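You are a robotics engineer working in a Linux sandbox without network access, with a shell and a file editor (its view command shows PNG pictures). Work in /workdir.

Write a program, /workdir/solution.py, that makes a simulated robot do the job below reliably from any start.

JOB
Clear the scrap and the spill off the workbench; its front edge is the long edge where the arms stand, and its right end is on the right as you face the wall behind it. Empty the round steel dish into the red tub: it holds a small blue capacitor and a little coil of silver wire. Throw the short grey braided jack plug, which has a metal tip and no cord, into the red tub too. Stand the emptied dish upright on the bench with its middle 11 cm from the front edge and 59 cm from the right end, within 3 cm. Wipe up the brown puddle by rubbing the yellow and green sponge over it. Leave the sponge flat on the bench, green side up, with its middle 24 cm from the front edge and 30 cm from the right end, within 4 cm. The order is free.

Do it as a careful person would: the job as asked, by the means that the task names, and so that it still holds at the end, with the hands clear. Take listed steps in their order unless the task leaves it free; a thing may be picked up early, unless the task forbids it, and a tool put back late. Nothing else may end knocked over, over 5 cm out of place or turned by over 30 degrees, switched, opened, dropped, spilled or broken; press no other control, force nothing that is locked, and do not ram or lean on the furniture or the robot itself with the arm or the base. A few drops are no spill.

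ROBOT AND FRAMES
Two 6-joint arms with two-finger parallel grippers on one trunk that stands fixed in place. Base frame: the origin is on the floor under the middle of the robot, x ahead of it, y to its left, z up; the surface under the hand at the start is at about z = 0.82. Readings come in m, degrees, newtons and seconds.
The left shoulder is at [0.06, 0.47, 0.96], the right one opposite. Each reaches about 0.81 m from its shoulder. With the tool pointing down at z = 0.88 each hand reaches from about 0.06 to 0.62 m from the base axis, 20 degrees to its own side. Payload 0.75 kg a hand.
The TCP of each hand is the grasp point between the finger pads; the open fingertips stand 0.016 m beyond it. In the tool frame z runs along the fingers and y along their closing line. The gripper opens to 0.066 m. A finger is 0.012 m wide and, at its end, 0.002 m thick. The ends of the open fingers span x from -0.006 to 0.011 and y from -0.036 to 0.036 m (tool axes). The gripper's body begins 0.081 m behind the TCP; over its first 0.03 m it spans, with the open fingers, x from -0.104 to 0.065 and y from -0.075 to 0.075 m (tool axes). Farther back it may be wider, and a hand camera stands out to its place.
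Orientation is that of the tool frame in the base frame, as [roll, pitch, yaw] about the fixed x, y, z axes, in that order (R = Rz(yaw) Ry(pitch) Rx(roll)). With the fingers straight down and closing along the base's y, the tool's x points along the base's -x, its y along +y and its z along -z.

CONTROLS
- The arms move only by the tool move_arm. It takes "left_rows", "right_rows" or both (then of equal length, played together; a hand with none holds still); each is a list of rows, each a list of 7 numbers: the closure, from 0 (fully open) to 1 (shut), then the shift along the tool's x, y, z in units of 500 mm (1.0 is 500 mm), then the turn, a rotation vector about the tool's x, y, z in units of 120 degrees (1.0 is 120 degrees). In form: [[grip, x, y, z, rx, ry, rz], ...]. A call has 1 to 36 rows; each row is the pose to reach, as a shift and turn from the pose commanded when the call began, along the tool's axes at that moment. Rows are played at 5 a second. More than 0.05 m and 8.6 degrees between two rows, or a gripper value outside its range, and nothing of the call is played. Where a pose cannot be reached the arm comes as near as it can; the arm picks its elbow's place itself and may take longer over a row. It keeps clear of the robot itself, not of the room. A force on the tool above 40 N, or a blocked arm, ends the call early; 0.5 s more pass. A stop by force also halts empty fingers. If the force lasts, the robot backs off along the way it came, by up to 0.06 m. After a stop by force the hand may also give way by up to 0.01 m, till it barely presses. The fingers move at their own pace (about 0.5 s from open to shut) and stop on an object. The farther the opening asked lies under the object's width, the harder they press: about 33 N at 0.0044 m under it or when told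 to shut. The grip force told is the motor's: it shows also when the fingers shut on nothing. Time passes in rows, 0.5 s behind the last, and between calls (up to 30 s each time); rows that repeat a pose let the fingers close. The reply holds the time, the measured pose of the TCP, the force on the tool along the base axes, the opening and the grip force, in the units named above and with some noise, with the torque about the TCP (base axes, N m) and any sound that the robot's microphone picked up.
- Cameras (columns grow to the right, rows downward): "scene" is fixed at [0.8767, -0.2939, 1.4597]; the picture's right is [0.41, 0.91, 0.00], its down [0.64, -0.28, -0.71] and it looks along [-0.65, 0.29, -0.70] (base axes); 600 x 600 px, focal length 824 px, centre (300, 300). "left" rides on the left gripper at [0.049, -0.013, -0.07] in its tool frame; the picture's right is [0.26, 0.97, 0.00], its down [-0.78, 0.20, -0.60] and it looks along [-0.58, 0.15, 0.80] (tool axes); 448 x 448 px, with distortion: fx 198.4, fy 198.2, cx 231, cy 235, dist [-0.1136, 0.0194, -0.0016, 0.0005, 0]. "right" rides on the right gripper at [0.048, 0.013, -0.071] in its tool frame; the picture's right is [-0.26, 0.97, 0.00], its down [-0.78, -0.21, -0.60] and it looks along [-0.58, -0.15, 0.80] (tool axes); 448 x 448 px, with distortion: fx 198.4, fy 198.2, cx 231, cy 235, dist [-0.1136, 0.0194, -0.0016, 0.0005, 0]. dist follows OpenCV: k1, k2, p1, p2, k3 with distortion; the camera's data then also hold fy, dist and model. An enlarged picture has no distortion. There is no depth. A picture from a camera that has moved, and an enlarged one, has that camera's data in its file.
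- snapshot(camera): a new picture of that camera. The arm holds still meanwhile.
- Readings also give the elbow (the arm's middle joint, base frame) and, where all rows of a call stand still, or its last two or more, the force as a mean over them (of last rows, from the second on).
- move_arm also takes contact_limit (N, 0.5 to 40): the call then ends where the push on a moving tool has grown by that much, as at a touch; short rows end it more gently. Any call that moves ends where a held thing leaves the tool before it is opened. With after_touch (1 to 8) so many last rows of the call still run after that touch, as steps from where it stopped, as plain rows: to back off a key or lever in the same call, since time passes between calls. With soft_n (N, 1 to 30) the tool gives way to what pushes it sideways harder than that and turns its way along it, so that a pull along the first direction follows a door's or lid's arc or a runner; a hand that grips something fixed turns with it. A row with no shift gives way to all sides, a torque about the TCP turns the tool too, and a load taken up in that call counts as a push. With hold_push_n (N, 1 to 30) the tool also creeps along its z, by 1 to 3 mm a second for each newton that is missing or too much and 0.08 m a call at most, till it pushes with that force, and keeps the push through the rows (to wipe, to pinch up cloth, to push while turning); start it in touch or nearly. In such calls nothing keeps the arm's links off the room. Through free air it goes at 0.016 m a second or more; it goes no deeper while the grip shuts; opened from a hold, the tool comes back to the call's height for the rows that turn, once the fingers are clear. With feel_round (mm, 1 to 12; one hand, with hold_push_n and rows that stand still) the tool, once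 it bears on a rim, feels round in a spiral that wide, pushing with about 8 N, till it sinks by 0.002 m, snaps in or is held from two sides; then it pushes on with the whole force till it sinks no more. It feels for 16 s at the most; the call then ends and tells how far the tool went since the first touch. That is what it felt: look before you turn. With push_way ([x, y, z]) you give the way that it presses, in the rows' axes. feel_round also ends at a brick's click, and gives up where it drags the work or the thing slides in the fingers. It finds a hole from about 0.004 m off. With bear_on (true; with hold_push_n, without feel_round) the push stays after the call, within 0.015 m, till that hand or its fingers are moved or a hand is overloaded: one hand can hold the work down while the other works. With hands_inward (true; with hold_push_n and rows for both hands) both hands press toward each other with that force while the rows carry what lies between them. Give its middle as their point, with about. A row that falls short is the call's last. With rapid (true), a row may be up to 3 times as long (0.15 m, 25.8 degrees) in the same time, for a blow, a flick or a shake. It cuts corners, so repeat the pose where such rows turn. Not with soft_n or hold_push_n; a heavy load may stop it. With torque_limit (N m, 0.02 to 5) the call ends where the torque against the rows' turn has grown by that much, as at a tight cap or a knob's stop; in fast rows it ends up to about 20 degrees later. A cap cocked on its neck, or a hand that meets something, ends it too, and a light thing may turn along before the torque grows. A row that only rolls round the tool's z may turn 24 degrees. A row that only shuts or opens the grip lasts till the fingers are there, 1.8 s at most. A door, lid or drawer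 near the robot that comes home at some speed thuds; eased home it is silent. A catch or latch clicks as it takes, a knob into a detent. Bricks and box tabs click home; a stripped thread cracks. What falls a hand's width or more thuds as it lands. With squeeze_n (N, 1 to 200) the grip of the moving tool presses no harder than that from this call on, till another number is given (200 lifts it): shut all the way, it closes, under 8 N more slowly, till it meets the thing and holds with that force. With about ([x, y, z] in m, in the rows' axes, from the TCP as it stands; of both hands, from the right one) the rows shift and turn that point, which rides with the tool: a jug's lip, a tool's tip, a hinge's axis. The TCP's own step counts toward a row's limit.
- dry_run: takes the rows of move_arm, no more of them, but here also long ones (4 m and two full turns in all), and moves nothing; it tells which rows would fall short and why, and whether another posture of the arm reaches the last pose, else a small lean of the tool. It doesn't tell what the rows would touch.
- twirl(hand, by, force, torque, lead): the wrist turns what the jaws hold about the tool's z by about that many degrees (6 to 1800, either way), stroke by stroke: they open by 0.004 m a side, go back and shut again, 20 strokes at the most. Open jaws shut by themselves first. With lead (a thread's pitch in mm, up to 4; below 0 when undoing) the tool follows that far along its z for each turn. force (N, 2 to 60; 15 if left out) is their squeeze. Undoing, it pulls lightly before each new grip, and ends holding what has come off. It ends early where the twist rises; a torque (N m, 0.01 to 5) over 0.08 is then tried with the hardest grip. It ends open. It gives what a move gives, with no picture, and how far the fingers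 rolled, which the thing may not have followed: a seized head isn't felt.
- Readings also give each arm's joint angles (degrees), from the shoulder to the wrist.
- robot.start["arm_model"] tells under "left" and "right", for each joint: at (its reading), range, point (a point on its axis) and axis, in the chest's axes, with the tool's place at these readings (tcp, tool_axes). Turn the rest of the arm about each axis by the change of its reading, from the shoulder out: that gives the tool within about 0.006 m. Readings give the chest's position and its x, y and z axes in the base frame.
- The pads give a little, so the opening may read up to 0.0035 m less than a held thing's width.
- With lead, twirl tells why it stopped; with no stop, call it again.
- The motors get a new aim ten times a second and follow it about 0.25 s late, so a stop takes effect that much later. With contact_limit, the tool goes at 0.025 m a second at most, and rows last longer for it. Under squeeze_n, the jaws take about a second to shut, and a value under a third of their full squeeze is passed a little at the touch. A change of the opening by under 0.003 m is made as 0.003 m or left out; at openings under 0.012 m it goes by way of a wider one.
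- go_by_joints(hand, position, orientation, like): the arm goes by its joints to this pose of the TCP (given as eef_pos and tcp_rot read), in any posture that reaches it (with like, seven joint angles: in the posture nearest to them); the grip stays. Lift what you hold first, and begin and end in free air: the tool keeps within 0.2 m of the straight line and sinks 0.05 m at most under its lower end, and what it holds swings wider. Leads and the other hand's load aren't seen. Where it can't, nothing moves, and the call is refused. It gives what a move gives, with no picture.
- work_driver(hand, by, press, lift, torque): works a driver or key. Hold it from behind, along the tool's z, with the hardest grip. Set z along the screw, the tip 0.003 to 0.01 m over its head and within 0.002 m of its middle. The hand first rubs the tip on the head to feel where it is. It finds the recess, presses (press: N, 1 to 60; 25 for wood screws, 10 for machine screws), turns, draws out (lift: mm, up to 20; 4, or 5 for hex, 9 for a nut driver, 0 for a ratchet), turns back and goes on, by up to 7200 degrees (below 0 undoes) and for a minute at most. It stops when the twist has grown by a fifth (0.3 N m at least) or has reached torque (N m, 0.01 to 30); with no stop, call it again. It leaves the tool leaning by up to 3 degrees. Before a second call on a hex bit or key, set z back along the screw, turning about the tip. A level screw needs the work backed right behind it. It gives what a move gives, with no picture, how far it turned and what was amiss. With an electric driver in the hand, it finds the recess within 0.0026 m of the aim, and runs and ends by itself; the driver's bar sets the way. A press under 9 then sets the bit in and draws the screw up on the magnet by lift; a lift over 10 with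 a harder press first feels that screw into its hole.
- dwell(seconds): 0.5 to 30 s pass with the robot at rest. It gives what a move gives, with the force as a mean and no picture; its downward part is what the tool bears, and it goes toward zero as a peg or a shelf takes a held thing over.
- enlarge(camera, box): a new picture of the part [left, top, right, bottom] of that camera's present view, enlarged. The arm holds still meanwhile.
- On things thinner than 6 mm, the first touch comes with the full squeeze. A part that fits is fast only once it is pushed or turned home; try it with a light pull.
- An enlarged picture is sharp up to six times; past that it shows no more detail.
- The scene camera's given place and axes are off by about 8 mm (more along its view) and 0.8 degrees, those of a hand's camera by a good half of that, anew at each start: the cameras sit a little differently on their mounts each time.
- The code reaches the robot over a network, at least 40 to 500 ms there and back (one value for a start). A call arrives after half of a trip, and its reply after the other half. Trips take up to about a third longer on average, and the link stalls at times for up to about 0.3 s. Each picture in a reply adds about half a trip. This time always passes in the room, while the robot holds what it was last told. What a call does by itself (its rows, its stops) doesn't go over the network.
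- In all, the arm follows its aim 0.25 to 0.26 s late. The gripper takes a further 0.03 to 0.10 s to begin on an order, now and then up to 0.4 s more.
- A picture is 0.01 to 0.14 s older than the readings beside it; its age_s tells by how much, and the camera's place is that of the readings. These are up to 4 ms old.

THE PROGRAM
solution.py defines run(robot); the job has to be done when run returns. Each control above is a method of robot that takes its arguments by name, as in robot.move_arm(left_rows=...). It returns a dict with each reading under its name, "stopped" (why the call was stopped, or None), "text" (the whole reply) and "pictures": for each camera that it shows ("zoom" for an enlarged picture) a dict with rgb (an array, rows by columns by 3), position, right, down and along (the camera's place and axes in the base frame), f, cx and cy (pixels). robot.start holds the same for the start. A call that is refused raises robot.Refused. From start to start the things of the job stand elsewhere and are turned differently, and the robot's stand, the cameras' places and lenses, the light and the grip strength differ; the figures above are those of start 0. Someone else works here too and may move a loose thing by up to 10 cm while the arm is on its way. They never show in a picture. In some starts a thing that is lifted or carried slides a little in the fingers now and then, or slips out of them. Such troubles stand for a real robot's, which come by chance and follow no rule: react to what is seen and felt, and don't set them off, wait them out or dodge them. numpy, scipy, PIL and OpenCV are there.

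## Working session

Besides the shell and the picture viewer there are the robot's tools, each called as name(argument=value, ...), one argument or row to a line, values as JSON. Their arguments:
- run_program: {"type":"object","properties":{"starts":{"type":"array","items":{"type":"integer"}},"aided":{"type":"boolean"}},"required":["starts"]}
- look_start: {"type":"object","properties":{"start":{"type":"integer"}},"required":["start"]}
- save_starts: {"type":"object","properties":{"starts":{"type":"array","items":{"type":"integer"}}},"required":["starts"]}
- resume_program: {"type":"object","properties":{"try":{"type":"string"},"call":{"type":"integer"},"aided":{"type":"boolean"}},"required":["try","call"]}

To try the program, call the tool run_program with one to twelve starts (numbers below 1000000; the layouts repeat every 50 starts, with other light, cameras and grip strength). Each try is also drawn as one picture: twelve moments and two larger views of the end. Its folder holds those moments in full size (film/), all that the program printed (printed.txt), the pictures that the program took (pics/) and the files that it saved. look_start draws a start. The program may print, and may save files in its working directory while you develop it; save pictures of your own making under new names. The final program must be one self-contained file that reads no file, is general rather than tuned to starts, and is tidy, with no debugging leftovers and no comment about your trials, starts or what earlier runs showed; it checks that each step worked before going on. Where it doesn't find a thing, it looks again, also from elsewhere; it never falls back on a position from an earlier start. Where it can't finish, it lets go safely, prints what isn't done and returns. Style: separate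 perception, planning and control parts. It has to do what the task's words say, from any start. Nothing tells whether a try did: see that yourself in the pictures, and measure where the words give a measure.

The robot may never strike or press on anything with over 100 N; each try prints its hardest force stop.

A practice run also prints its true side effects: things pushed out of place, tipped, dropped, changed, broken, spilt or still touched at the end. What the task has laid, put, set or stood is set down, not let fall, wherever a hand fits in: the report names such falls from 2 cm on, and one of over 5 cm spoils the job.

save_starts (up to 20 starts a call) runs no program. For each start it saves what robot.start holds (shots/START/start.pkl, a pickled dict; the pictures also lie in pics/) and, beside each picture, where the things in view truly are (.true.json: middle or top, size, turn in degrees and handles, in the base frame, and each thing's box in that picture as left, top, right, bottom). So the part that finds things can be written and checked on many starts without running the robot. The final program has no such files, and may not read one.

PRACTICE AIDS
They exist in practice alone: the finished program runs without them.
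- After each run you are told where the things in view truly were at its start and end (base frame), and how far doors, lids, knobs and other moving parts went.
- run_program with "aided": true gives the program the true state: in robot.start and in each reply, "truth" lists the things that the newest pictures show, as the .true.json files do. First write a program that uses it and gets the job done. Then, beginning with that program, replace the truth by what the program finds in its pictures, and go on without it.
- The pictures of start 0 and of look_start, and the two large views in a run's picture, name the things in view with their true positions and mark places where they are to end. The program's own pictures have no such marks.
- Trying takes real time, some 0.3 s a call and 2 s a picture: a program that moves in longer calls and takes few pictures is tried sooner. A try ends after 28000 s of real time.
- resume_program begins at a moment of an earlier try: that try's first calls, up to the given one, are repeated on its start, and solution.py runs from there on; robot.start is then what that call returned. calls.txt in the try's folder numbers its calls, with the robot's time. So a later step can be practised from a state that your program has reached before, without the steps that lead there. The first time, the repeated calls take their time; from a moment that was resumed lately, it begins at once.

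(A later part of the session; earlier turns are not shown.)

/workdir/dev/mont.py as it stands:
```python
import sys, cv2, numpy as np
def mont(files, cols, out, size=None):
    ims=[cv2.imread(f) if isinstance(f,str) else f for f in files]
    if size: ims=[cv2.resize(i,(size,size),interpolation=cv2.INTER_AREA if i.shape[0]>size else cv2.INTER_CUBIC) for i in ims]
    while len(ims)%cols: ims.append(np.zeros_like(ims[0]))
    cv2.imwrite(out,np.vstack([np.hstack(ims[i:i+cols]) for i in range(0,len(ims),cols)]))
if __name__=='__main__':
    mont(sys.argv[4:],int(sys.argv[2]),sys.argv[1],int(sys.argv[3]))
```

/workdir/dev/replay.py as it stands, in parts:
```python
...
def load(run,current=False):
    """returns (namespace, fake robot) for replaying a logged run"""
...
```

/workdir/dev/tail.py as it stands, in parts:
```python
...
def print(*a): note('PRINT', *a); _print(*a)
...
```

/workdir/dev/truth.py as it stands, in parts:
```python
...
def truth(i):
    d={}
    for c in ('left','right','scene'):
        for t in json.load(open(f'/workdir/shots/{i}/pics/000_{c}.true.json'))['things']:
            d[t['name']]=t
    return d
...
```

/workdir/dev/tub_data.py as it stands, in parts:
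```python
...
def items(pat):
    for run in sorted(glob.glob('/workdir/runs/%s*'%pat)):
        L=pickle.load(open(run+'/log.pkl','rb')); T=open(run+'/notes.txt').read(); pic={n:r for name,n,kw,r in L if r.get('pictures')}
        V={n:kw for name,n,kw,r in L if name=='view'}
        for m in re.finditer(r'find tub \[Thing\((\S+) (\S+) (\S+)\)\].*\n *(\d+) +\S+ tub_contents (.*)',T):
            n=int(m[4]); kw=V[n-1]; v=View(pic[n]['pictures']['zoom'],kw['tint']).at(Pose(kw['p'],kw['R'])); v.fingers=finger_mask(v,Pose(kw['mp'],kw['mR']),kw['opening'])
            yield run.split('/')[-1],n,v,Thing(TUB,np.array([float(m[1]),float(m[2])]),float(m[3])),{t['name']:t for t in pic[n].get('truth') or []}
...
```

```bash
cd /workdir; cat src/40_job.py
```

```text
# ---------------------------------------------------------------- the job: getting about and finding things

SURVEY_PLACES = {"right": [(0.33, -0.16, 1.06), (0.36, -0.33, 1.10), (0.31, -0.44, 1.11)],
                 "left": [(0.36, 0.03, 1.04), (0.38, 0.30, 1.04)]}
PARKED = {"left": Pose(np.array([0.27, 0.42, 1.08]), FINGERS_DOWN), "right": Pose(np.array([0.27, -0.42, 1.10]), FINGERS_DOWN)}
SAFE_Z = 1.10
SEARCH_PLACES = [np.array(place) for place in product((0.30, 0.46), (-0.2, 0.02, 0.24))]
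SEARCH_RADIUS = 0.14
FINDERS = {"tub": find_tubs, "dish": find_dishes, "sponge": find_sponges,
           "plug": find_plugs, "capacitor": find_capacitors, "coil": find_coils}
SCRAP = ("plug", "capacitor", "coil")


class Workcell:
    """The robot at the bench: what it knows of the things, how it finds them and how it gets about."""

    def __init__(self, robot):
        readings = dict(robot.start)
        self.hands = {name: Hand(robot, readings, name) for name in HANDS}
        self.arms = {name: hand.arm for name, hand in self.hands.items()}
        self.cameras = Cameras(robot)
        self.survey_shots = []
        self.edges = None
        self.things = {}  # those that rest on the bench, as last seen
        self.clutter = []  # where small things lay at first

    def room(self, *without):
        return Room(thing for name, thing in self.things.items() if name not in without)

    def travel(self, hand, goal):
        load = hand.load.points if hand.load else None
        hand.follow(route(hand.arm, self.room(), hand.pose, goal, hand.aimed_opening, load)[1], 0.012 if hand.load else 0.02)

    def park(self, but=None):
        """Takes the empty hands out of the way and out of the scene camera's view of the bench."""
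        for hand in self.hands.values():
            if hand is not but and not hand.load and distance(hand.pose.p, PARKED[hand.name].p) > 0.05:
                if hand.pose.p[2] < CRUISE_Z:
                    hand.follow([hand.pose.raised(CRUISE_Z - hand.pose.p[2])], 0.008)
                hand.aimed_opening = FULL_OPENING
                self.travel(hand, PARKED[hand.name])

    def survey(self):
        """Calibrates the cameras against each other and finds the bench's edges. Each call adds views from new places."""
        cameras, shots = self.cameras, self.survey_shots
        aside = len(shots) * np.array([0.003, -0.003, 0.001])
        self.hands["right"].follow([self.hands["right"].pose.raised(max(SAFE_Z - self.hands["right"].pose.p[2], 0))])
        for name, places in SURVEY_PLACES.items():
            hand = self.hands[name]
            for place in places:
                hand.follow([Pose(place + aside, FINGERS_DOWN)], 0.025)
                shots.append((hand, *cameras.glance(hand)))
            hand.follow([PARKED[name]], 0.025)
            mounts = [calibrate_mount(view, hand.given_mount, hand.opening) for owner, view, _ in shots if owner is hand]
            mounts = [mount for mount in mounts if mount is not None] or [hand.given_mount]
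            hand.arm.camera = min(mounts, key=lambda mount: sum(distance(mount.p, other.p) for other in mounts))
        scene = cameras.scene()
        cameras.map = BenchMap(scene)
        ties = [(view.at(read @ hand.arm.camera), read.p, cameras.locate(hand, view, read, 70)) for hand, view, read in shots]
        cameras.scene_pose = adjust_scene_camera(scene, [tie for tie in ties if tie[2] is not None])
        scene = scene.at(cameras.scene_pose)
        cameras.map = BenchMap(scene)
        located = [(hand, cameras.locate(hand, view, read, 50)) for hand, view, read in shots]
        located = [(hand, view) for hand, view in located if view is not None]
        if len({hand.name for hand, _ in located}) < len(HANDS):
            raise Failed("a hand's pictures don't match the scene camera's")
        for _, view in located:
            cameras.map.add(view)
        self.edges = find_edges([scene, *(view for _, view in located)])
        if self.edges is None:
            raise Failed("the bench's edges don't show")
        self.clutter = [thing.xy for thing in find_capacitors(scene) + [found[0] for found in strays(scene, Grid(*WORK_AREA), 0.003)]]

    def lies_free(self, name, thing):
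        """Whether scrap lies on the bench by itself. What comes from the dish can't be what lay there all along."""
        return (self.edges.depth(thing.xy) > 0 and self.room(name).gap(at_height(thing.xy)[None]) > 0.003
                and (name == "plug" or all(distance(thing.xy, place) > 0.012 for place in self.clutter)))

    def spot(self, view, name):
        """Notes a thing's place if the view shows it, and says whether it does. Scrap seen from afar is enlarged."""
        known = self.things.get(name)
        found = FINDERS[name](view, known.xy, SEARCH_RADIUS) if known else FINDERS[name](view)
        for thing in sorted(found, key=lambda thing: bool(known) and distance(thing.xy, known.xy) > 0.015):
            if name in SCRAP and not self.lies_free(name, thing):
                continue
            if name in SCRAP and distance(view.pose.p, at_height(thing.xy)) > 0.3:
                thing = next(iter(FINDERS[name](self.cameras.zoom(at_height(thing.xy), 0.06), thing.xy, 0.015)), None)
            if thing:
                self.things[name] = thing.turned_like(known or thing)
                return True
        return False

    def look_down_on(self, xy, height):
        """The view of a hand's camera from straight over a place."""
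        _, name, pose = plan_view(self.arms, self.room(), xy, height)
        hand = self.hands[name]
        self.park(but=hand)
        hand.aimed_opening = FULL_OPENING
        self.travel(hand, pose)
        self.cameras.look(hand)
        hand.follow([pose], 0.008)
        return self.cameras.look(hand)

    def views(self, near=None):
        """Ever more thorough looks at the bench, beginning round a place if one is given."""
        places = SEARCH_PLACES if near is None else [near, *(place for place in SEARCH_PLACES if distance(place, near) < 0.22)]
        self.park()
        yield self.cameras.scene()
        for place in places:
            yield self.cameras.zoom(at_height(place), 0.16)
        for place in places:
            yield self.look_down_on(place, 0.26)

    def search(self, name):
        """Looks for a thing from wherever it takes, and says whether it is found."""
        known = self.things.get(name)
        return any(self.spot(view, name) for view in self.views(known.xy if known else None))

    def seek(self, name):
        if not self.search(name):
            raise Failed(f"the {name} is nowhere to be seen")
        return self.things[name]

    def unmoved(self, hand, name):
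        """Looks at a thing from the hand, or else from the scene camera; says whether it is still where it was."""
        before, load = self.things[name], hand.load
        for look in (lambda: self.cameras.look(hand), self.cameras.scene, lambda: self.cameras.zoom(at_height(before.xy), 0.16)):
            view = look()
            if self.spot(view.hidden_by(hand.pose @ load.points) if load else view, name):
                after = self.things[name]
                return distance(before.xy, after.xy) < 0.01 and abs(after.yaw - before.yaw) < 10
        raise Failed(f"the {name} is out of sight")


# ---------------------------------------------------------------- the job: the steps

class Job:
    """Looks at what is left to do and does the first such thing, until nothing is left."""
    TRIES = 5

    def __init__(self, robot):
        self.cell = Workcell(robot)
        self.cameras = self.cell.cameras
        self.in_tub = set()
        self.pours = 0
        self.puddle = None  # the places that it covered at first
        self.stains = None  # the places that are brown now

    def goal(self, name):
        return self.cell.edges.place(*GOALS[name])

    # ------------------------------------------------------------ taking and leaving things

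    def take(self, name, grasp, opening):
        """Goes on to a thing, closes the fingers to this opening and lifts it."""
        cell, hand = self.cell, self.cell.hands[grasp.hand]
        if grasp.cost >= FEASIBLE:
            raise Failed(f"there is no way to take the {name}")
        cell.park(but=hand)
        hand.aimed_opening = grasp.opening
        cell.travel(hand, cell.things[name].pose @ grasp.stages[0])
        for stage in grasp.stages[1:3]:
            if not cell.unmoved(hand, name):
                raise Failed(f"the {name} has been moved")
            hand.go(cell.things[name].pose @ stage, 0.004)
        thing = cell.things[name]
        if grasp.stages[3:]:
            hand.follow([thing.pose @ stage for stage in grasp.stages[3:]], 0.002, 2)
            hand.go(thing.pose @ grasp.stages[-1], 0.003, corrections=1)
        self.cameras.look(hand)
        hand.set_opening(opening)
        if not hand.holds:
            raise Failed(f"the fingers missed the {name}")
        hand.load = Load(name, cell.things.pop(name), grasp.grip, grasp.grip)
        hand.go(hand.pose.raised(0.024), 0.004, 0.005, 1)
        return hand

    def measure_grip(self, hand):
        """Learns the hand's true pose and how the dish lies in it."""
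        view = self.cameras.look(hand)
        if hand.load.name == "dish":
            hand.load.grip = find_held_dish(view, self.cameras.tool_in_latest(), hand.load.first_grip) or hand.load.grip

    def lower(self, hand, thing, opening):
        """Sets the load down so that it rests as thing does, and opens the fingers."""
        self.cell.travel(hand, (thing.pose @ hand.load.grip).raised(0.018))
        self.measure_grip(hand)
        with suppress(Stopped):
            hand.go((thing.pose @ hand.load.grip).raised(-0.001), 0.003)
        if (hand.pose @ hand.load.points)[:, 2].min() > BENCH_Z + 0.012:
            raise Failed(f"the {hand.load.name} doesn't come down to the bench")
        self.cell.things[hand.load.name], hand.load = thing, None
        hand.set_opening(opening)

    def put_down(self, hand):
        """Leaves the dish or the sponge at its goal, and scrap where it was taken."""
        load, room = hand.load, self.cell.room()
        if load.name == "dish":
            self.measure_grip(hand)
            place = clear_place(room, DISH, self.goal("dish"), 0.012)
            self.lower(hand, plan_dish_stand(hand.arm, room, place, load.grip)[1], DISH_OPENING)
        elif load.name == "sponge":
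            _, sponge, shift = plan_sponge_rest(hand.arm, room, self.goal("sponge"), load.grip)
            self.lower(hand, sponge, FULL_OPENING)
            hand.follow([hand.pose.shifted(shift)], 0.004)
        else:
            self.lower(hand, load.origin, load.origin.shape.width + 0.019)
        hand.follow([hand.pose.raised(0.05)], 0.005)

    def bring_to_tub(self, hand, plan):
        """Carries the load to the first of the tool poses that plan gives for the tub as it then stands; returns them."""
        cell = self.cell
        for _ in range(3):
            cost, poses = plan(hand.arm, cell.room("tub"), cell.things["tub"], hand.load)
            if cost >= FEASIBLE:
                raise Failed(f"there is no way to bring the {hand.load.name} to the tub")
            cell.travel(hand, poses[0])
            if cell.unmoved(hand, "tub"):
                self.measure_grip(hand)
                cost, adjusted = plan(hand.arm, cell.room("tub"), cell.things["tub"], hand.load)
                poses = adjusted if cost < FEASIBLE else poses
                cell.travel(hand, poses[0])
                return poses
        raise Failed("the tub keeps moving")

    def inspect_tub(self, *expected):
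        """Notes which of the expected things lie in the tub; looks from a second place if one doesn't show."""
        cell = self.cell
        for height, aside in ((0.2, 0.0), (0.24, 0.025)):
            if not self.in_tub >= set(expected):
                cell.spot(cell.look_down_on(cell.things["tub"].xy + (0, aside), height), "tub")
                tub = cell.things["tub"]
                self.in_tub |= tub_contents(self.cameras.zoom(at_height(tub.xy), 0.07), tub) & set(expected)

    def recover(self):
        """After a failed step: puts down what is still held, notes where a lost thing went, and opens the fingers."""
        for hand in self.cell.hands.values():
            for _ in range(2):
                with suppress(Failed):
                    if hand.load and hand.holds:
                        hand.follow([hand.pose.raised(0.015)], 0.005)
                        self.put_down(hand)
            if hand.load and not hand.holds:
                self.cell.things[hand.load.name] = replace(hand.load.origin, xy=(hand.pose @ hand.load.points).mean(0)[:2])
                hand.load = None
            if not hand.load and hand.aimed_opening < FULL_OPENING:
                hand.set_opening(min(hand.opening + 0.02, FULL_OPENING))

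    # ------------------------------------------------------------ the steps

    def throw(self, name):
        cell = self.cell
        cell.seek("tub")
        thing = cell.seek(name)
        hand = self.take(name, plan_pinch(cell.arms, cell.room(name), thing), 0.0)
        over, inside = self.bring_to_tub(hand, lambda arm, room, tub, load: plan_drop(arm, room, tub, load.points))
        hand.follow([inside], 0.006)
        hand.load = None
        hand.set_opening(max(DROP_OPENING, hand.opening + 0.01))
        hand.follow([over], 0.006)
        self.inspect_tub(name)

    def throw_plug(self):
        self.throw("plug")

    def gather(self, name):
        """Deals with a thing from the dish that hasn't reached the tub: it lies on the bench, or else still in the dish."""
        self.inspect_tub(name)
        if name in self.in_tub:
            return
        if self.cell.search(name):
            self.throw(name)
        elif self.pours < 2:
            self.empty_dish()
        else:
            raise Failed(f"the {name} is nowhere to be seen")

    def gather_capacitor(self):
        self.gather("capacitor")

    def gather_coil(self):
        self.gather("coil")

    def plan_dish(self, pour):
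        cell = self.cell
        dish = cell.seek("dish")
        inside = find_capacitors(self.cameras.zoom(at_height(dish.xy, 0.015), 0.06), dish.xy, DISH.corner, 0.004)
        room, tub = (cell.room("dish", "tub"), cell.things["tub"]) if pour else (cell.room("dish"), None)
        return plan_dish_grasp(cell.arms, room, dish, next(iter(inside), None), self.goal("dish"), tub)

    def take_dish(self, grasp):
        hand = self.take("dish", grasp, 0.0)
        hand.load.grip = sagged(hand.load.grip)
        return hand

    def empty_dish(self):
        self.cell.seek("tub")
        grasp = self.plan_dish(pour=True)
        if grasp.cost >= FEASIBLE:
            return self.stand_dish()
        hand = self.take_dish(grasp)
        self.measure_grip(hand)
        poses = self.bring_to_tub(hand, lambda arm, room, tub, load: plan_pour(arm, room, tub, load.grip))
        for part in (poses[:7], poses[7:10], poses[10:]):
            hand.follow(part, 0.008, 3)
            self.cameras.look(hand)
        self.pours += 1
        hand.follow([pose.raised(0.012) for pose in poses[::-1]], 0.012, 5)
        self.put_down(hand)
        self.inspect_tub("capacitor", "coil")

    def stand_dish(self):
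        self.put_down(self.take_dish(self.plan_dish(pour=False)))

    def take_sponge(self, *errands):
        cell = self.cell
        sponge = cell.seek("sponge")
        return self.take("sponge", plan_straddle(cell.arms, cell.room("sponge"), sponge, errands), SPONGE_GRIP)

    def wipe(self):
        cell = self.cell
        if self.stains is None:
            raise Failed("the puddle is nowhere to be seen")
        round_stains = self.stains[np.argmax(self.stains @ heading(np.arange(0, 360, 90)).T, axis=0)]
        hand = self.take_sponge(0.2 * self.stains.mean(0) + 0.8 * round_stains, self.goal("sponge")[None])
        cost, strokes = plan_wipe(hand.arm, cell.room(), self.stains, hand.load.grip)
        if cost >= FEASIBLE:
            raise Failed("there is no way to rub the sponge over the puddle")
        cell.travel(hand, strokes[0].raised(0.015))
        self.cameras.look(hand)
        hand.follow([pose.raised(-0.004) for pose in strokes + strokes[::-1]], 0.015)
        hand.follow([strokes[0].raised(0.018)], 0.006)
        self.put_down(hand)

    def lay_sponge(self):
        self.put_down(self.take_sponge(self.goal("sponge")[None]))

    # ------------------------------------------------------------ the checks

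    def check_puddle(self):
        if self.puddle is None:
            found = (find_puddle(view) for view in self.cell.views())
            self.puddle = self.stains = next((places for places in found if places is not None), None)
            return False
        close = self.cameras.zoom(at_height(self.puddle.mean(0)), 0.1)
        stains = find_stains(close, self.puddle, self.cell.room())
        self.stains = self.puddle if len(stains) > 1500 else stains
        return len(stains) < 40

    def left_to_do(self):
        """Looks at the bench; gives the steps that are still needed, each with what is amiss."""
        cell = self.cell
        cell.park()
        scene = self.cameras.scene()
        seen = {name for name in ("tub", "dish", "sponge") if cell.spot(scene, name)}
        wiped = self.check_puddle()

        def placed(name, tolerance):
            with suppress(Failed):
                return distance((cell.things[name] if name in seen else cell.seek(name)).xy, self.goal(name)) < tolerance

        checks = [("plug" in self.in_tub, self.throw_plug, "the jack plug is not seen in the tub"),
                  (self.pours > 0 or self.in_tub >= {"capacitor", "coil"}, self.empty_dish, "the dish is not emptied"),
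                  ("capacitor" in self.in_tub, self.gather_capacitor, "the capacitor is not seen in the tub"),
                  ("coil" in self.in_tub, self.gather_coil, "the coil is not seen in the tub"),
                  (placed("dish", 0.018), self.stand_dish, "the dish doesn't stand at its place"),
                  (wiped, self.wipe, "the puddle is not wiped up"),
                  (placed("sponge", 0.024), self.lay_sponge, "the sponge doesn't lie green side up at its place")]
        return {step: amiss for done, step, amiss in checks if not done}

    def attempt(self, step):
        try:
            step()
            return True
        except Failed as failure:
            print(f"{step.__name__}: {failure}")
            self.recover()
            return False

    def run(self):
        if not any(self.attempt(self.cell.survey) for _ in range(3)):
            return print("Not done: nothing was moved, since the bench could not be surveyed.")
        tries = Counter()
        while True:
            needed = self.left_to_do()
            step = next((step for step in needed if tries[step] < self.TRIES), None)
            if step is None:
                return print("Not done: " + "; ".join(needed.values()) + "." if needed else "Done.")
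            tries[step] += 1
            self.attempt(step)


def run(robot):
    Job(robot).run()
```

```bash
cd /workdir; ls runs/ | tail -8; ls runs/014_start22; ls runs/014_start22/film; cat dev/rec.py; cat dev/tail.py; cat dev/build.sh; cat dev/exp_spill.py
```

```text
013_start5
013_start6
013_start8
013_start9
014_start1
014_start13
014_start22
014_start7
calls.txt
film
film.png
log.pkl
notes.txt
pics
printed.txt
solution.py
00_0s.png
01_51s.png
02_64s.png
03_106s.png
04_133s.png
05_169s.png
06_206s.png
07_280s.png
08_324s.png
09_416s.png
10_481s.png
11_541s.png


# ================================================================ dev recorder
import pickle, traceback
LOG = []
class _Rec:
    def __init__(s, robot): s._r = robot; s.start = robot.start; s.Refused = robot.Refused; s.n = 0; s.truth = {}; s.t = 0; s._note(robot.start); LOG.append(('start', 0, {}, robot.start))
    def _note(s, r):
        for t in r.get('truth') or []: s.truth[t['name']] = t
        s.t = r.get('time_s', s.t)
    def __getattr__(s, name):
        def call(**kw):
            r = getattr(s._r, name)(**kw); s.n += 1; s._note(r)
            LOG.append((name, s.n, kw, {k: v for k, v in r.items() if k != 'text'}))
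            if r.get('stopped'): note('STOP', r['stopped'])
            if 'sound' in r['text'] or 'heard' in r['text']: note('SOUND', [l for l in r['text'].split('\n') if 'sound' in l or 'heard' in l])
            return r
        return call
REC = None
NOTES = []
def fmt(x):
    if isinstance(x, Thing): return 'Thing(%.4f %.4f %.1f)' % (*x.xy, x.yaw)
    if isinstance(x, Pose): return 'Pose(%s yaw %.1f tilt %.1f)' % (np.round(x.p, 4), bearing(x.R[:, 1]) - 90, np.degrees(np.arccos(np.clip(-x.R[2, 2], -1, 1))))
    if isinstance(x, np.ndarray): return np.array2string(x, precision=4, suppress_small=True)
    if isinstance(x, float): return '%.4g' % x
    if isinstance(x, (list, tuple)) and len(x) < 6: return '[' + ', '.join(map(fmt, x)) + ']'
    return str(x)
def note(*a): NOTES.append('%3d %5.1f ' % (REC.n, REC.t) + ' '.join(map(fmt, a)))
def recorded(body):
    def run(robot):
        global REC
        REC = _Rec(robot)
        try: body(REC)
        except BaseException: note(traceback.format_exc()); print(traceback.format_exc()[-150:])
        pickle.dump(LOG, open('log.pkl', 'wb')); open('notes.txt', 'w').write('\n'.join(NOTES) + '\n')
    return run
_look = Cameras.look
def look(self, hand):
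    v = _look(self, hand)
    LOG.append(('view', REC.n, dict(hand=hand.name, p=v.pose.p, R=v.pose.R, tint=v.tint, mp=hand.arm.camera.p, mR=hand.arm.camera.R, opening=hand.opening), {}))
    note('  look', hand.name, len(v.ties[0]) if hasattr(v, 'ties') else 'NOT LOCATED', hand.pose, np.round(hand.arm.offset * 1000, 1), np.round(turn_between(np.eye(3), hand.arm.twist), 1))
    return v
Cameras.look = look
_scene = Cameras.scene
def scene(self):
    v = _scene(self); LOG.append(('view', REC.n, dict(hand='scene', p=v.pose.p, R=v.pose.R, tint=v.tint), {})); return v
Cameras.scene = scene
_follow = Hand.follow
def follow(self, path, *a, **k):
    _follow(self, path, *a, **k)
    note('    moved', self.name, path[-1], 'err', np.round((self.pose.p - path[-1].p) * 1000, 1), np.round(turn_between(path[-1].R, self.pose.R), 1), 'F', self.readings[self.name + '_force'], 'w', self.opening)
Hand.follow = follow
NAMES = dict(tub='red battery recycling tub', dish='steel dish', sponge='sponge', plug='braided jack plug', capacitor='blue capacitor', coil='tinned wire coil')
def _wrap(name, show):
    f = globals()[name]
    def g(*a, **k):
        r = f(*a, **k); note(name, *show(r)); return r
    globals()[name] = g
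_gr = lambda r: (r.hand, r.cost, r.stages[-1])
_wrap('plan_pinch', _gr); _wrap('plan_dish_grasp', _gr); _wrap('plan_straddle', _gr)
_wrap('plan_drop', lambda r: (r[0], r[1][1]))
_wrap('plan_wipe', lambda r: (r[0], r[1] and r[1][0], r[1] and len(r[1])))
_wrap('plan_sponge_rest', lambda r: r)
_wrap('plan_view', lambda r: r)
_wrap('route', lambda r: (r[0], max(p.p[2] for p in r[1])))
_wrap('find_edges', lambda r: (None,) if r is None else (r.corner, bearing(r.inward)))
_wrap('find_stains', lambda r: (len(r),))
_wrap('tub_contents', lambda r: (r,))
def _tr(n):
    t = REC.truth.get(NAMES[n]); return None if t is None else (t['centre'], t.get('yaw'), t.get('tilt'))
for _n, _f in list(FINDERS.items()):
    def _g(*a, _n=_n, _f=_f):
        r = _f(*a); note('find', _n, r or 'NONE', 'true', _tr(_n)); return r
    FINDERS[_n] = _g
_fh = find_held_dish
def find_held_dish(view, tool, grip):
    r = _fh(view, tool, grip)
    if r is None: note('held NONE', _tr('dish'))
    else: d = tool @ r.inverse(); note('held', d @ np.array([0, 0, 0.0145]), np.degrees(np.arccos(d.R[2, 2])), 'true', _tr('dish'))
    return r
_so = Hand.set_opening
def so(self, *a, **k):
    _so(self, *a, **k); note('grip', self.name, a, self.opening, self.readings[self.name + '_gripper_force'])
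Hand.set_opening = so
_at = Job.attempt
def attempt(self, step):
    note('#### STEP', step.__name__); return _at(self, step)
Job.attempt = attempt
_print = print
def print(*a): note('PRINT', *a); _print(*a)
run = recorded(run)
cd /workdir; if [ "$1" = final ]; then cat src/*.py > solution.py; else cat src/*.py dev/rec.py dev/tail.py $1 > solution.py; fi; python -B -c "import solution"; rm -rf __pycache__
_pp = plan_pour
_ed = Job.empty_dish
FAKE = []
def empty_dish(self):
    FAKE[:] = [self.cell.things['dish'].xy + (-0.01, -0.02)] if not self.pours else []
    if self.pours: raise KeyboardInterrupt
    return _ed(self)
Job.empty_dish = empty_dish
def plan_pour(arm, room, tub, grip):
    return _pp(arm, room.plus(tub), replace(tub, xy=FAKE[0]), grip) if FAKE else _pp(arm, room, tub, grip)
```

```bash
cd /workdir; cat dev/hist.py dev/shots.py dev/held_data.py dev/replay.py dev/lib.py; cat shots/22/pics/000_scene.true.json | python -c "
import json,sys
d=json.load(sys.stdin)
for t in (d if isinstance(d,list) else d.get('things',d)): print(t)
"
```

```text
import pickle,sys,glob,numpy as np
N=dict(tub='red battery recycling tub', dish='steel dish', sponge='sponge', plug='braided jack plug', cap='blue capacitor', coil='tinned wire coil')
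def hist(run,names,a=0,b=9999):
    L=pickle.load(open(glob.glob('/workdir/runs/%s*/log.pkl'%run)[0],'rb')); last={}
    for name,n,kw,r in L:
        for t in r.get('truth') or []:
            for k in names:
                if t['name']==N[k]:
                    v=np.array(t['centre']+[t.get('yaw',0)/1000,t.get('tilt',0)/1000])
                    if k not in last or np.abs(v-last[k][1]).max()>0.0025:
                        if a<=n<=b: print('  ',k,'(%s)'%(last[k][0] if k in last else ''),n,t['centre'],t.get('yaw'),t.get('tilt'))
                        last[k]=(n,v)
                    else: last[k]=(n,last[k][1])
if __name__=='__main__':
    hist(sys.argv[1],sys.argv[2].split(','),*map(int,sys.argv[3:]))
from lib import *
def pics(run,a=0,b=9999,cams=None):
    L=pickle.load(open(glob.glob('/workdir/runs/%s*/log.pkl'%run)[0],'rb'))
    return [(n,c,p) for name,n,kw,r in L if a<=n<=b for c,p in (r.get('pictures') or {}).items() if cams is None or c in cams]
def show(P,cols=4,size=336,out='/workdir/dev/m1.png'):
    ims=[]
    for n,c,p in P:
        im=cv2.resize((255*(p['rgb'][...,::-1]/255.)**0.7).astype(np.uint8),(size,size),interpolation=cv2.INTER_AREA)
        cv2.putText(im,'%d %s'%(n,c),(4,14),0,0.5,(0,255,255),1); ims.append(im)
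    mont(ims,cols,out)
if __name__=='__main__':
    P=pics(sys.argv[1],int(sys.argv[2]),int(sys.argv[3]),sys.argv[4].split(',') if len(sys.argv)>4 and sys.argv[4]!='-' else None)
    show(P,*(int(x) for x in sys.argv[5:]))
from lib import *
import re
def views(run):
    L=pickle.load(open(run+'/log.pkl','rb')); pic={n:r for name,n,kw,r in L if r.get('pictures')}
    for name,n,kw,r in L:
        if name=='view':
            v=View(pic[n]['pictures'][kw['hand']],kw['tint']).at(Pose(kw['p'],kw['R'])); m=None
            if kw['hand']!='scene': m=Pose(kw['mp'],kw['mR']); v.fingers=finger_mask(v,m,kw['opening'])
            yield n,kw,v,m,{t['name']:t for t in pic[n].get('truth') or []}
if __name__=='__main__':
  D=[]
  for run in sorted(glob.glob('/workdir/runs/01[12]_*')):
    T=open(run+'/notes.txt').read(); g=re.search(r'\n *(\d+) +\S+ plan_dish_grasp (\w+) \S+ Pose\(\[(.*?)\] yaw (\S+) tilt (\S+)\)',T)
    if not g: continue
    p=np.array(g[3].split(),float); grip=Pose(p,tool_orientation(float(g[4]),float(g[5]))); first=None
    for n,kw,v,m,tr in views(run):
        if n>int(g[1]) and kw['hand']==g[2] and kw['opening']<0.01 and 'steel dish' in tr:
            t=tr['steel dish']; tool=v.pose@m.inverse()
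            D.append((run[-10:],n,v.rgb,v.tint,v.fingers,dict(focal=v.focal,centre=v.centre,distortion=v.distortion),m.p,m.R,grip.p,grip.R,tool.p,tool.R,t['centre'],t['tilt']))
  pickle.dump(D,open('held.pkl','wb')); print(len(D))
import pickle,sys,glob,os
def load(run,current=False):
    """returns (namespace, fake robot) for replaying a logged run"""
    d=glob.glob('/workdir/runs/%s*'%run)[0]; L=pickle.load(open(d+'/log.pkl','rb'))
    src=''.join(open(f).read() for f in sorted(glob.glob('/workdir/src/*.py'))) if current else open(d+'/solution.py').read().split('# ================================================================ dev recorder')[0]
    import types; m=types.ModuleType('sol'); sys.modules['sol']=m; exec(compile(src,'sol','exec'),m.__dict__)
    class End(BaseException): pass
    class Fake:
        class Refused(Exception): pass
        start=L[0][3]; n=0; calls=[e for e in L[1:] if e[0]!='view']
        def __getattr__(s,name):
            def call(**kw):
                if s.n>=len(s.calls) or s.calls[s.n][0]!=name: raise End(s.n)
                s.n+=1; return dict(s.calls[s.n-1][3],text='')
            return call
    Fake.End=End
    return m,Fake()
import glob,sys,pickle,time,json
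sys.path.insert(0,'/workdir/dev')
from mont import mont
from truth import truth,start
for _f in sorted(glob.glob('/workdir/src/*.py')): exec(compile(open(_f).read(),_f,'exec'))
def readpose(r,h): return Pose(np.array(r[h+'_eef_pos']),Rotation.from_euler('xyz',r[h+'_tcp_rot'],degrees=True).as_matrix())
def tyaw(t):
    if 'yaw' in t: return t['yaw']
    c=np.array(t['corners']); e=c[1]-c[0]; e2=c[2]-c[1]
    return bearing(e2 if np.linalg.norm(e2)>np.linalg.norm(e) else e)
{'name': 'blue capacitor', 'centre': [0.447, -0.124, 0.83], 'size': [0.032, 0.013, 0.012], 'yaw': -90.0, 'tilt': 0, 'foot_top_z': [0.824, 0.836], 'box': [209, 489, 240, 504]}
{'name': 'red battery recycling tub', 'centre': [0.423, -0.03, 0.847], 'size': [0.09, 0.09, 0.055], 'yaw': 179.0, 'tilt': 0, 'foot_top_z': [0.82, 0.875], 'box': [267, 427, 371, 543]}
{'name': 'tinned wire coil', 'centre': [0.415, -0.13, 0.827], 'size': [0.02, 0.014, 0.006], 'yaw': -90.0, 'tilt': 0, 'foot_top_z': [0.824, 0.83], 'box': [219, 463, 237, 477]}
{'name': 'braided jack plug', 'centre': [0.409, 0.182, 0.824], 'size': [0.044, 0.007, 0.007], 'yaw': 11.0, 'tilt': 0, 'foot_top_z': [0.82, 0.827], 'box': [517, 496, 530, 539]}
{'name': 'steel dish', 'centre': [0.43, -0.13, 0.834], 'size': [0.08, 0.078, 0.029], 'yaw': -90.0, 'tilt': 0, 'foot_top_z': [0.82, 0.849], 'box': [184, 439, 262, 517]}
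{'name': 'workbench front strip', 'top': [0.315, 0.35, 0.82], 'size': [1.6, 0.23], 'yaw': -90.0}
{'name': 'sponge', 'centre': [0.353, -0.241, 0.836], 'corners': [[0.398, -0.27, 0.823], [0.397, -0.21, 0.823], [0.308, -0.212, 0.837], [0.309, -0.272, 0.823]], 'top_z': 0.852, 'box': [102, 353, 183, 446]}
{'name': 'bench cleaner bottle trigger', 'centre': [0.5, -0.439, 1.0], 'handles': [[0.5, -0.433, 0.995]], 'moves': 'turns', 'axis': [-1.0, 0.0, 0.0], 'pivot': [0.5, -0.444, 1.023], 'now': -0.0, 'shut_open': [0.0, 20.0]}
{'name': 'microfibre cloth', 'centre': [0.318, -0.382, 0.823], 'corners': [[0.411, -0.291, 0.823], [0.225, -0.284, 0.823], [0.219, -0.47, 0.823], [0.405, -0.477, 0.823]], 'top_z': 0.825, 'own_corners': [[0.225, -0.284, 0.823], [0.219, -0.47, 0.823], [0.405, -0.477, 0.823], [0.411, -0.291, 0.823]], 'lies_open': 1.0, 'box': [0, 284, 144, 443]}
{'name': 'bench cleaner bottle', 'centre': [0.5, -0.47, 0.932], 'size': [0.099, 0.052, 0.225], 'yaw': -90.0, 'tilt': 0, 'foot_top_z': [0.82, 1.045]}
{'name': 'green filter board', 'centre': [0.55, -0.08, 0.826], 'size': [0.07, 0.05, 0.012], 'yaw': -82.0, 'tilt': 0, 'foot_top_z': [0.82, 0.832], 'box': [209, 579, 283, 600]}
{'name': "flux pen's cap", 'centre': [0.592, -0.231, 0.826], 'size': [0.012, 0.012, 0.021], 'yaw': 0.0, 'tilt': 90, 'foot_top_z': [0.82, 0.832]}
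{'name': 'flux pen', 'centre': [0.592, -0.183, 0.826], 'size': [0.011, 0.011, 0.107], 'yaw': 0.0, 'tilt': 90, 'foot_top_z': [0.82, 0.832]}
{'name': 'flux brush', 'centre': [0.531, -0.37, 0.828], 'size': [0.142, 0.014, 0.017], 'yaw': -10.0, 'tilt': 180, 'foot_top_z': [0.82, 0.837], 'box': [0, 473, 13, 497]}
{'name': 'soldering iron', 'centre': [0.686, -0.25, 0.9], 'size': [0.187, 0.019, 0.018], 'yaw': 0.0, 'tilt': 32, 'foot_top_z': [0.843, 0.958], 'box': [8, 595, 19, 600]}
{'name': 'small hex driver', 'centre': [0.643, 0.078, 0.826], 'size': [0.117, 0.015, 0.013], 'yaw': -154.0, 'tilt': 0, 'foot_top_z': [0.82, 0.833]}
```

```bash
cd /workdir; cat > dev/other.py <<'E'
import pickle,sys,glob,numpy as np
# all things that moved in a run (other than the job's)
L=pickle.load(open(glob.glob('/workdir/runs/%s*/log.pkl'%sys.argv[1])[0],'rb')); last={}
for name,n,kw,r in L:
    for t in r.get('truth') or []:
        if 'centre' not in t: continue
        v=np.array(t['centre']); k=t['name']
        if k in last and np.abs(v-last[k][1]).max()>0.003 and k not in ('steel dish','sponge','braided jack plug','blue capacitor','tinned wire coil'): print(k,last[k][0],n,last[k][1],v)
        last[k]=(n,v)
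E
python dev/other.py 014_start22; grep -n "STOP\|SOUND\|plan_view\|STEP" runs/014_start22/notes.txt | head -60
```

```text
bench cleaner bottle 138 139 [ 0.5   -0.47   0.932] [ 0.663 -0.509  0.857]
bench cleaner bottle trigger 138 139 [ 0.5   -0.439  1.   ] [ 0.733 -0.49   0.869]
bench cleaner bottle 139 140 [ 0.663 -0.509  0.857] [ 0.668 -0.507  0.842]
bench cleaner bottle trigger 139 140 [ 0.733 -0.49   0.869] [ 0.741 -0.49   0.836]
1:  0   0.0 #### STEP survey
14: 16  17.0 #### STEP throw_plug
48: 42  98.7 plan_view 0.419 right Pose([ 0.4445 -0.0617  0.9404] yaw -71.6 tilt 20.0)
65: 55 132.6 #### STEP empty_dish
86: 72 167.3 SOUND [heard: thud]
111: 93 225.7 plan_view 0.4138 right Pose([ 0.4439 -0.062   0.9404] yaw -71.6 tilt 20.0)
119:100 243.2 plan_view 0.445 right Pose([ 0.4611 -0.0335  0.9849] yaw -49.2 tilt 20.0)
133:109 265.3 #### STEP gather_capacitor
134:109 265.3 plan_view 0.4245 right Pose([ 0.4439 -0.0622  0.9404] yaw -71.6 tilt 20.0)
142:115 279.6 plan_view 0.4508 right Pose([ 0.4611 -0.0335  0.9849] yaw -49.2 tilt 20.0)
159:129 302.1 plan_view 0.25 right Pose([ 0.3421 -0.2157  1.0066] yaw -53.2 tilt 30.0)
172:138 323.5 plan_view 0.2524 right Pose([ 0.6259 -0.4703  1.0066] yaw -97.3 tilt 30.0)
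209:166 389.4 plan_view 0.421 right Pose([ 0.4446 -0.0612  0.9404] yaw -71.6 tilt 20.0)
223:176 415.4 #### STEP gather_coil
224:176 415.4 plan_view 0.4208 right Pose([ 0.444  -0.0622  0.9404] yaw -71.6 tilt 20.0)
232:182 430.0 plan_view 0.4457 right Pose([ 0.4611 -0.0335  0.9849] yaw -49.2 tilt 20.0)
249:196 451.5 plan_view 0.25 right Pose([ 0.3421 -0.2157  1.0066] yaw -53.2 tilt 30.0)
256:200 462.1 plan_view 0.2513 right Pose([0.3448 0.0161 1.0066] yaw -37.6 tilt 30.0)
263:204 472.8 plan_view 0.2504 left Pose([0.3356 0.258  1.019 ] yaw 57.7 tilt 30.0)
272:210 491.3 plan_view 0.2516 right Pose([ 0.4969 -0.2257  1.0066] yaw -67.5 tilt 30.0)
281:216 507.8 plan_view 0.3046 left Pose([0.4969 0.0351 1.019 ] yaw 53.1 tilt 30.0)
290:223 529.9 plan_view 0.2531 left Pose([0.4902 0.266  1.019 ] yaw 71.6 tilt 30.0)
308:    note('#### STEP', step.__name__); return _at(self, step)
```

View /workdir/runs/014_start22/film.png

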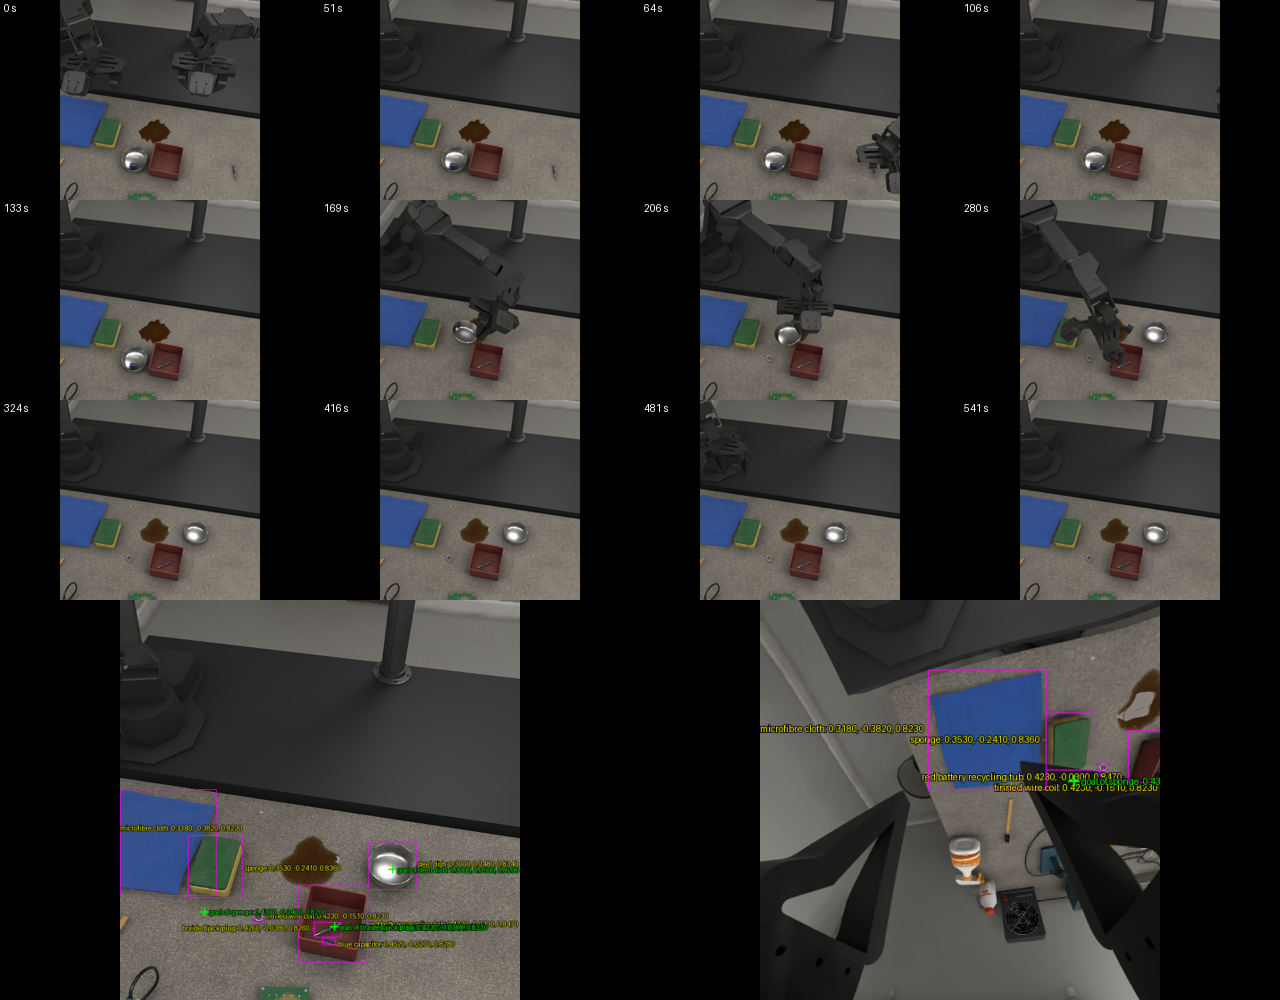

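```bash
cd /workdir/dev; cat truth.py; cat > t_ranges.py <<'E'
from lib import *
from collections import defaultdict
D=defaultdict(list)
for i in range(30):
    T=truth(i); d=np.array(T['steel dish']['centre'][:2])-(0.48,-0.13)
    for k,t in T.items():
        if 'centre' in t: D[k].append([*(np.array(t['centre'][:2])-d),t.get('foot_top_z',[0,t.get('top_z',0)])[1],*t.get('size',[0,0,0])[:2]])
for k,v in D.items():
    v=np.array(v); print('%-34s n%2d x %.2f..%.2f y %.2f..%.2f top %.3f size %.2f %.2f'%(k,len(v),v[:,0].min(),v[:,0].max(),v[:,1].min(),v[:,1].max(),v[:,2].max(),v[0,3],v[0,4]))
E
python t_ranges.py; sed -n 160,210p ../runs/014_start22/notes.txt | cut -c1-200
```

```text
import json,pickle,numpy as np
def truth(i):
    d={}
    for c in ('left','right','scene'):
        for t in json.load(open(f'/workdir/shots/{i}/pics/000_{c}.true.json'))['things']:
            d[t['name']]=t
    return d
def start(i): return pickle.load(open(f'/workdir/shots/{i}/start.pkl','rb'))
blue capacitor                     n30 x 0.50..0.50 y -0.12..-0.12 top 0.836 size 0.03 0.01
red battery recycling tub          n30 x 0.41..0.49 y -0.03..0.16 top 0.875 size 0.09 0.09
tinned wire coil                   n30 x 0.46..0.47 y -0.13..-0.13 top 0.830 size 0.02 0.01
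braided jack plug                  n30 x 0.30..0.48 y 0.01..0.26 top 0.827 size 0.04 0.01
steel dish                         n30 x 0.48..0.48 y -0.13..-0.13 top 0.849 size 0.08 0.08
sponge                             n30 x 0.28..0.46 y -0.24..-0.19 top 0.852 size 0.00 0.00
microfibre cloth                   n26 x 0.37..0.37 y -0.38..-0.38 top 0.825 size 0.00 0.00
bench cleaner bottle trigger       n15 x 0.55..0.55 y -0.44..-0.44 top 0.000 size 0.00 0.00
green filter board                 n23 x 0.60..0.60 y -0.08..-0.08 top 0.832 size 0.07 0.05
bench cleaner bottle               n23 x 0.55..0.55 y -0.47..-0.47 top 1.045 size 0.10 0.05
flux pen                           n15 x 0.64..0.64 y -0.18..-0.18 top 0.832 size 0.01 0.01
battery pack                       n12 x 0.60..0.61 y 0.24..0.24 top 0.835 size 0.13 0.07
flux pen's cap                     n15 x 0.64..0.64 y -0.23..-0.23 top 0.832 size 0.01 0.01
back cover                         n11 x 0.61..0.61 y 0.23..0.23 top 0.827 size 0.16 0.09
flux brush                         n15 x 0.58..0.58 y -0.37..-0.37 top 0.837 size 0.14 0.01
soldering iron                     n 9 x 0.74..0.74 y -0.25..-0.25 top 0.958 size 0.19 0.02
small hex driver                   n 8 x 0.69..0.69 y 0.08..0.08 top 0.833 size 0.12 0.01
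precision screwdriver              n 5 x 0.69..0.69 y 0.13..0.13 top 0.831 size 0.14 0.01
open radio                         n 1 x 0.61..0.61 y 0.41..0.41 top 0.868 size 0.18 0.10
solder reel                        n 1 x 0.73..0.73 y -0.17..-0.17 top 0.848 size 0.05 0.05
soldering iron's cord              n 1 x 0.74..0.74 y -0.27..-0.27 top 0.958 size 0.00 0.00
129 302.1 route 0.7462 1.099
130 312.4     moved right Pose([ 0.3421 -0.2157  1.0066] yaw -53.2 tilt 30.0) err [-0.4 -1.8 -3.2] [-0.2  0.5  0.2] F [2.1, -0.1, 7.6] w 0.0661
131 312.4   look right 64 Pose([ 0.3436 -0.2175  1.0053] yaw -53.6 tilt 29.6) [-1.2  2.5  5.5] [ 3.2 -0.8 -1. ]
132 315.8     moved right Pose([ 0.3421 -0.2157  1.0066] yaw -53.2 tilt 30.0) err [-1.7 -0.2 -4. ] [-0.4  0.4  0.2] F [9.7, 7.6, 4.8] w 0.0661
133 315.8   look right 64 Pose([ 0.3404 -0.2157  1.0028] yaw -52.9 tilt 29.4) [-1.2  2.7  5.8] [ 3.2 -0.8 -1. ]
133 315.8 find capacitor [Thing(0.6054 -0.4293 143.4)] true [[0.604, -0.425, 0.826], 144, 72]
134 315.8 find capacitor [Thing(0.6066 -0.4297 143.2)] true [[0.604, -0.425, 0.826], 144, 72]
134 315.8 route 0.7311 1.1
135 323.5     moved right Pose([ 0.27 -0.42  1.1 ] yaw 0.0 tilt 0.0) err [-1.  -0.1  1.6] [ 0.1 -0.4 -0.5] F [0.7, 1.2, -9.7] w 0.0661
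136 323.5 find tub [Thing(0.4255 -0.0349 88.0)] true [[0.423, -0.03, 0.847], 179, 0]
137 323.5 find capacitor NONE true [[0.604, -0.425, 0.826], 144, 72]
138 323.5 find capacitor NONE true [[0.604, -0.425, 0.826], 144, 72]
138 323.5 plan_view 0.2524 right Pose([ 0.6259 -0.4703  1.0066] yaw -97.3 tilt 30.0)
138 323.5 route 0.7486 1.102
140 333.2     moved right Pose([ 0.6259 -0.4703  1.0066] yaw -97.3 tilt 30.0) err [ 0.2 -1.2  1.2] [-0.1  0.2 -0.2] F [-21.2, -0.1, -4.7] w 0.0661
141 333.2   look right 49 Pose([ 0.6304 -0.4789  1.0059] yaw -96.3 tilt 31.4) [ 3.1 -4.7  3.9] [ 1.9 -2.5 -0.5]
142 336.0     moved right Pose([ 0.6259 -0.4703  1.0066] yaw -97.3 tilt 30.0) err [-0.5  1.1 -2.9] [0.2 0.1 0.4] F [-14.6, -0.4, -7.4] w 0.0661
143 336.0   look right 46 Pose([ 0.626  -0.4693  1.0035] yaw -97.1 tilt 29.8) [ 3.7 -4.8  3.7] [ 2.  -2.4 -0.6]
143 336.0 find capacitor [Thing(0.6014 -0.4263 141.5)] true [[0.604, -0.425, 0.826], 144, 72]
143 336.0 plan_pinch right 0.09399 Pose([0.    0.    0.015] yaw -180.0 tilt 0.0)
143 336.0 route 0.5245 1.003
144 343.4     moved right Pose([ 0.6014 -0.4263  0.9   ] yaw -38.5 tilt 0.0) err [ 2.7 -3.   7. ] [-0.3 -0.9 -0.4] F [6.4, -0.5, 6.2] w 0.031
145 343.4   look right 45 Pose([ 0.6006 -0.4269  0.9012] yaw -38.8 tilt 0.9) [ 0.2 -2.4 -2.1] [ 2.2 -2.3 -0.5]
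145 343.4 find capacitor [Thing(0.6024 -0.4272 142.9)] true [[0.604, -0.425, 0.826], 144, 72]
146 347.2     moved right Pose([ 0.6024 -0.4272  0.87  ] yaw -37.1 tilt 0.0) err [-0.4  1.3 -1.6] [ 0.2  0.1 -0.2] F [1.5, 1.1, 5.1] w 0.031
147 348.1     moved right Pose([ 0.6024 -0.4272  0.87  ] yaw -37.1 tilt 0.0) err [-1.8 -0.3 -0.6] [-0.1  0.7  0.2] F [-22.5, -2.4, -4.2] w 0.031
148 348.1   look right 41 Pose([ 0.5996 -0.4272  0.8697] yaw -37.2 tilt 0.6) [-0.8 -2.1 -1.8] [ 1.8 -2.7 -0.7]
148 348.1 find capacitor [Thing(0.6025 -0.4274 141.4)] true [[0.604, -0.425, 0.826], 144, 72]
149 351.4     moved right Pose([ 0.6025 -0.4274  0.847 ] yaw -38.6 tilt 0.0) err [ 2.3 -0.   0.9] [ 0.5 -0.4  0.1] F [6.9, 0.9, 5.8] w 0.031
150 352.3     moved right Pose([ 0.6025 -0.4274  0.847 ] yaw -38.6 tilt 0.0) err [-0.7  0.7 -3.1] [-0.4  0.1 -0. ] F [16.6, 0.3, 0] w 0.031
151 353.2     moved right Pose([ 0.6025 -0.4274  0.847 ] yaw -38.6 tilt 0.0) err [-0.6 -2.2 -1.9] [ 0.   0.3 -0.1] F [-7.2, 0.7, -7] w 0.031
152 355.1     moved right Pose([ 0.6025 -0.4274  0.835 ] yaw -38.6 tilt 0.0) err [-0.3  2.9 -0.3] [-0.1  0.   0.2] F [7.3, 0.6, 7.9] w 0.0313
153 356.2     moved right Pose([ 0.6025 -0.4274  0.835 ] yaw -38.6 tilt 0.0) err [-0.3  2.9 -0.4] [0.2 0.1 0.2] F [10.1, 4, 8.8] w 0.0313
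154 357.1     moved right Pose([ 0.6025 -0.4274  0.835 ] yaw -38.6 tilt 0.0) err [-0.3  2.8 -0.5] [0.4 0.1 0.1] F [10.7, 4.1, 5.1] w 0.031
155 357.1   look right 67 Pose([ 0.6029 -0.425   0.835 ] yaw -38.7 tilt 0.4) [-0.1 -2.5 -1.3] [ 1.7 -2.5 -1. ]
156 360.1 grip right [0] 0.0113 26.4
157 362.2     moved right Pose([ 0.603  -0.4322  0.859 ] yaw -39.3 tilt 0.3) err [-1.  -0.4 -1.8] [-0.   0.1  0.3] F [-3.7, -0.2, -9.2] w 0.0113
157 362.2 plan_drop 1.234 Pose([ 0.4248 -0.0358  0.8728] yaw 79.6 tilt 10.0)
157 362.2 route 0.2395 0.9118
160 377.5     moved right Pose([ 0.4248 -0.0358  0.9118] yaw 79.6 tilt 10.0) err [ 1.1 -0.8  1.5] [0.  0.2 0.1] F [-19.8, -22.6, -4.9] w 0.0113
161 377.5   look right 70 Pose([ 0.4227 -0.0352  0.9158] yaw 80.0 tilt 10.5) [-3.3 -1.1  1.2] [ 3.5 -0.6 -0.6]
161 377.5 find tub [Thing(0.4262 -0.0340 178.5)] true [[0.423, -0.03, 0.847], 179, 0]
162 377.5   look right 67 Pose([ 0.4226 -0.0352  0.9158] yaw 80.0 tilt 10.5) [-3.4 -1.1  1.2] [ 3.5 -0.6 -0.6]
162 377.5 plan_drop 1.259 Pose([ 0.4255 -0.0348  0.8728] yaw 79.6 tilt 10.0)
162 377.5 route 0.4787 0.9158
163 383.3     moved right Pose([ 0.4255 -0.0348  0.9118] yaw 79.6 tilt 10.0) err [ 0.6  0.3 -0. ] [-0.  -0.1 -0.1] F [-18, -20.8, -2.8] w 0.0113
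164 385.4     moved right Pose([ 0.4255 -0.0348  0.8728] yaw 79.6 tilt 10.0) err [1.3 1.6 1.2] [ 0.2 -0.4  0. ] F [3.6, 4.8, 5.8] w 0.0113
165 387.3 grip right [0.022] 0.0223 0
166 389.4     moved right Pose([ 0.4255 -0.0348  0.9118] yaw 79.6 tilt 10.0) err [-0.5 -2.1 -4.1] [-0.6  0.5 -0.2] F [-2, -2.8, -9.2] w 0.0223
166 389.4 plan_view 0.421 right Pose([ 0.4446 -0.0612  0.9404] yaw -71.6 tilt 20.0)
166 389.4 route 0.6956 0.9404
```

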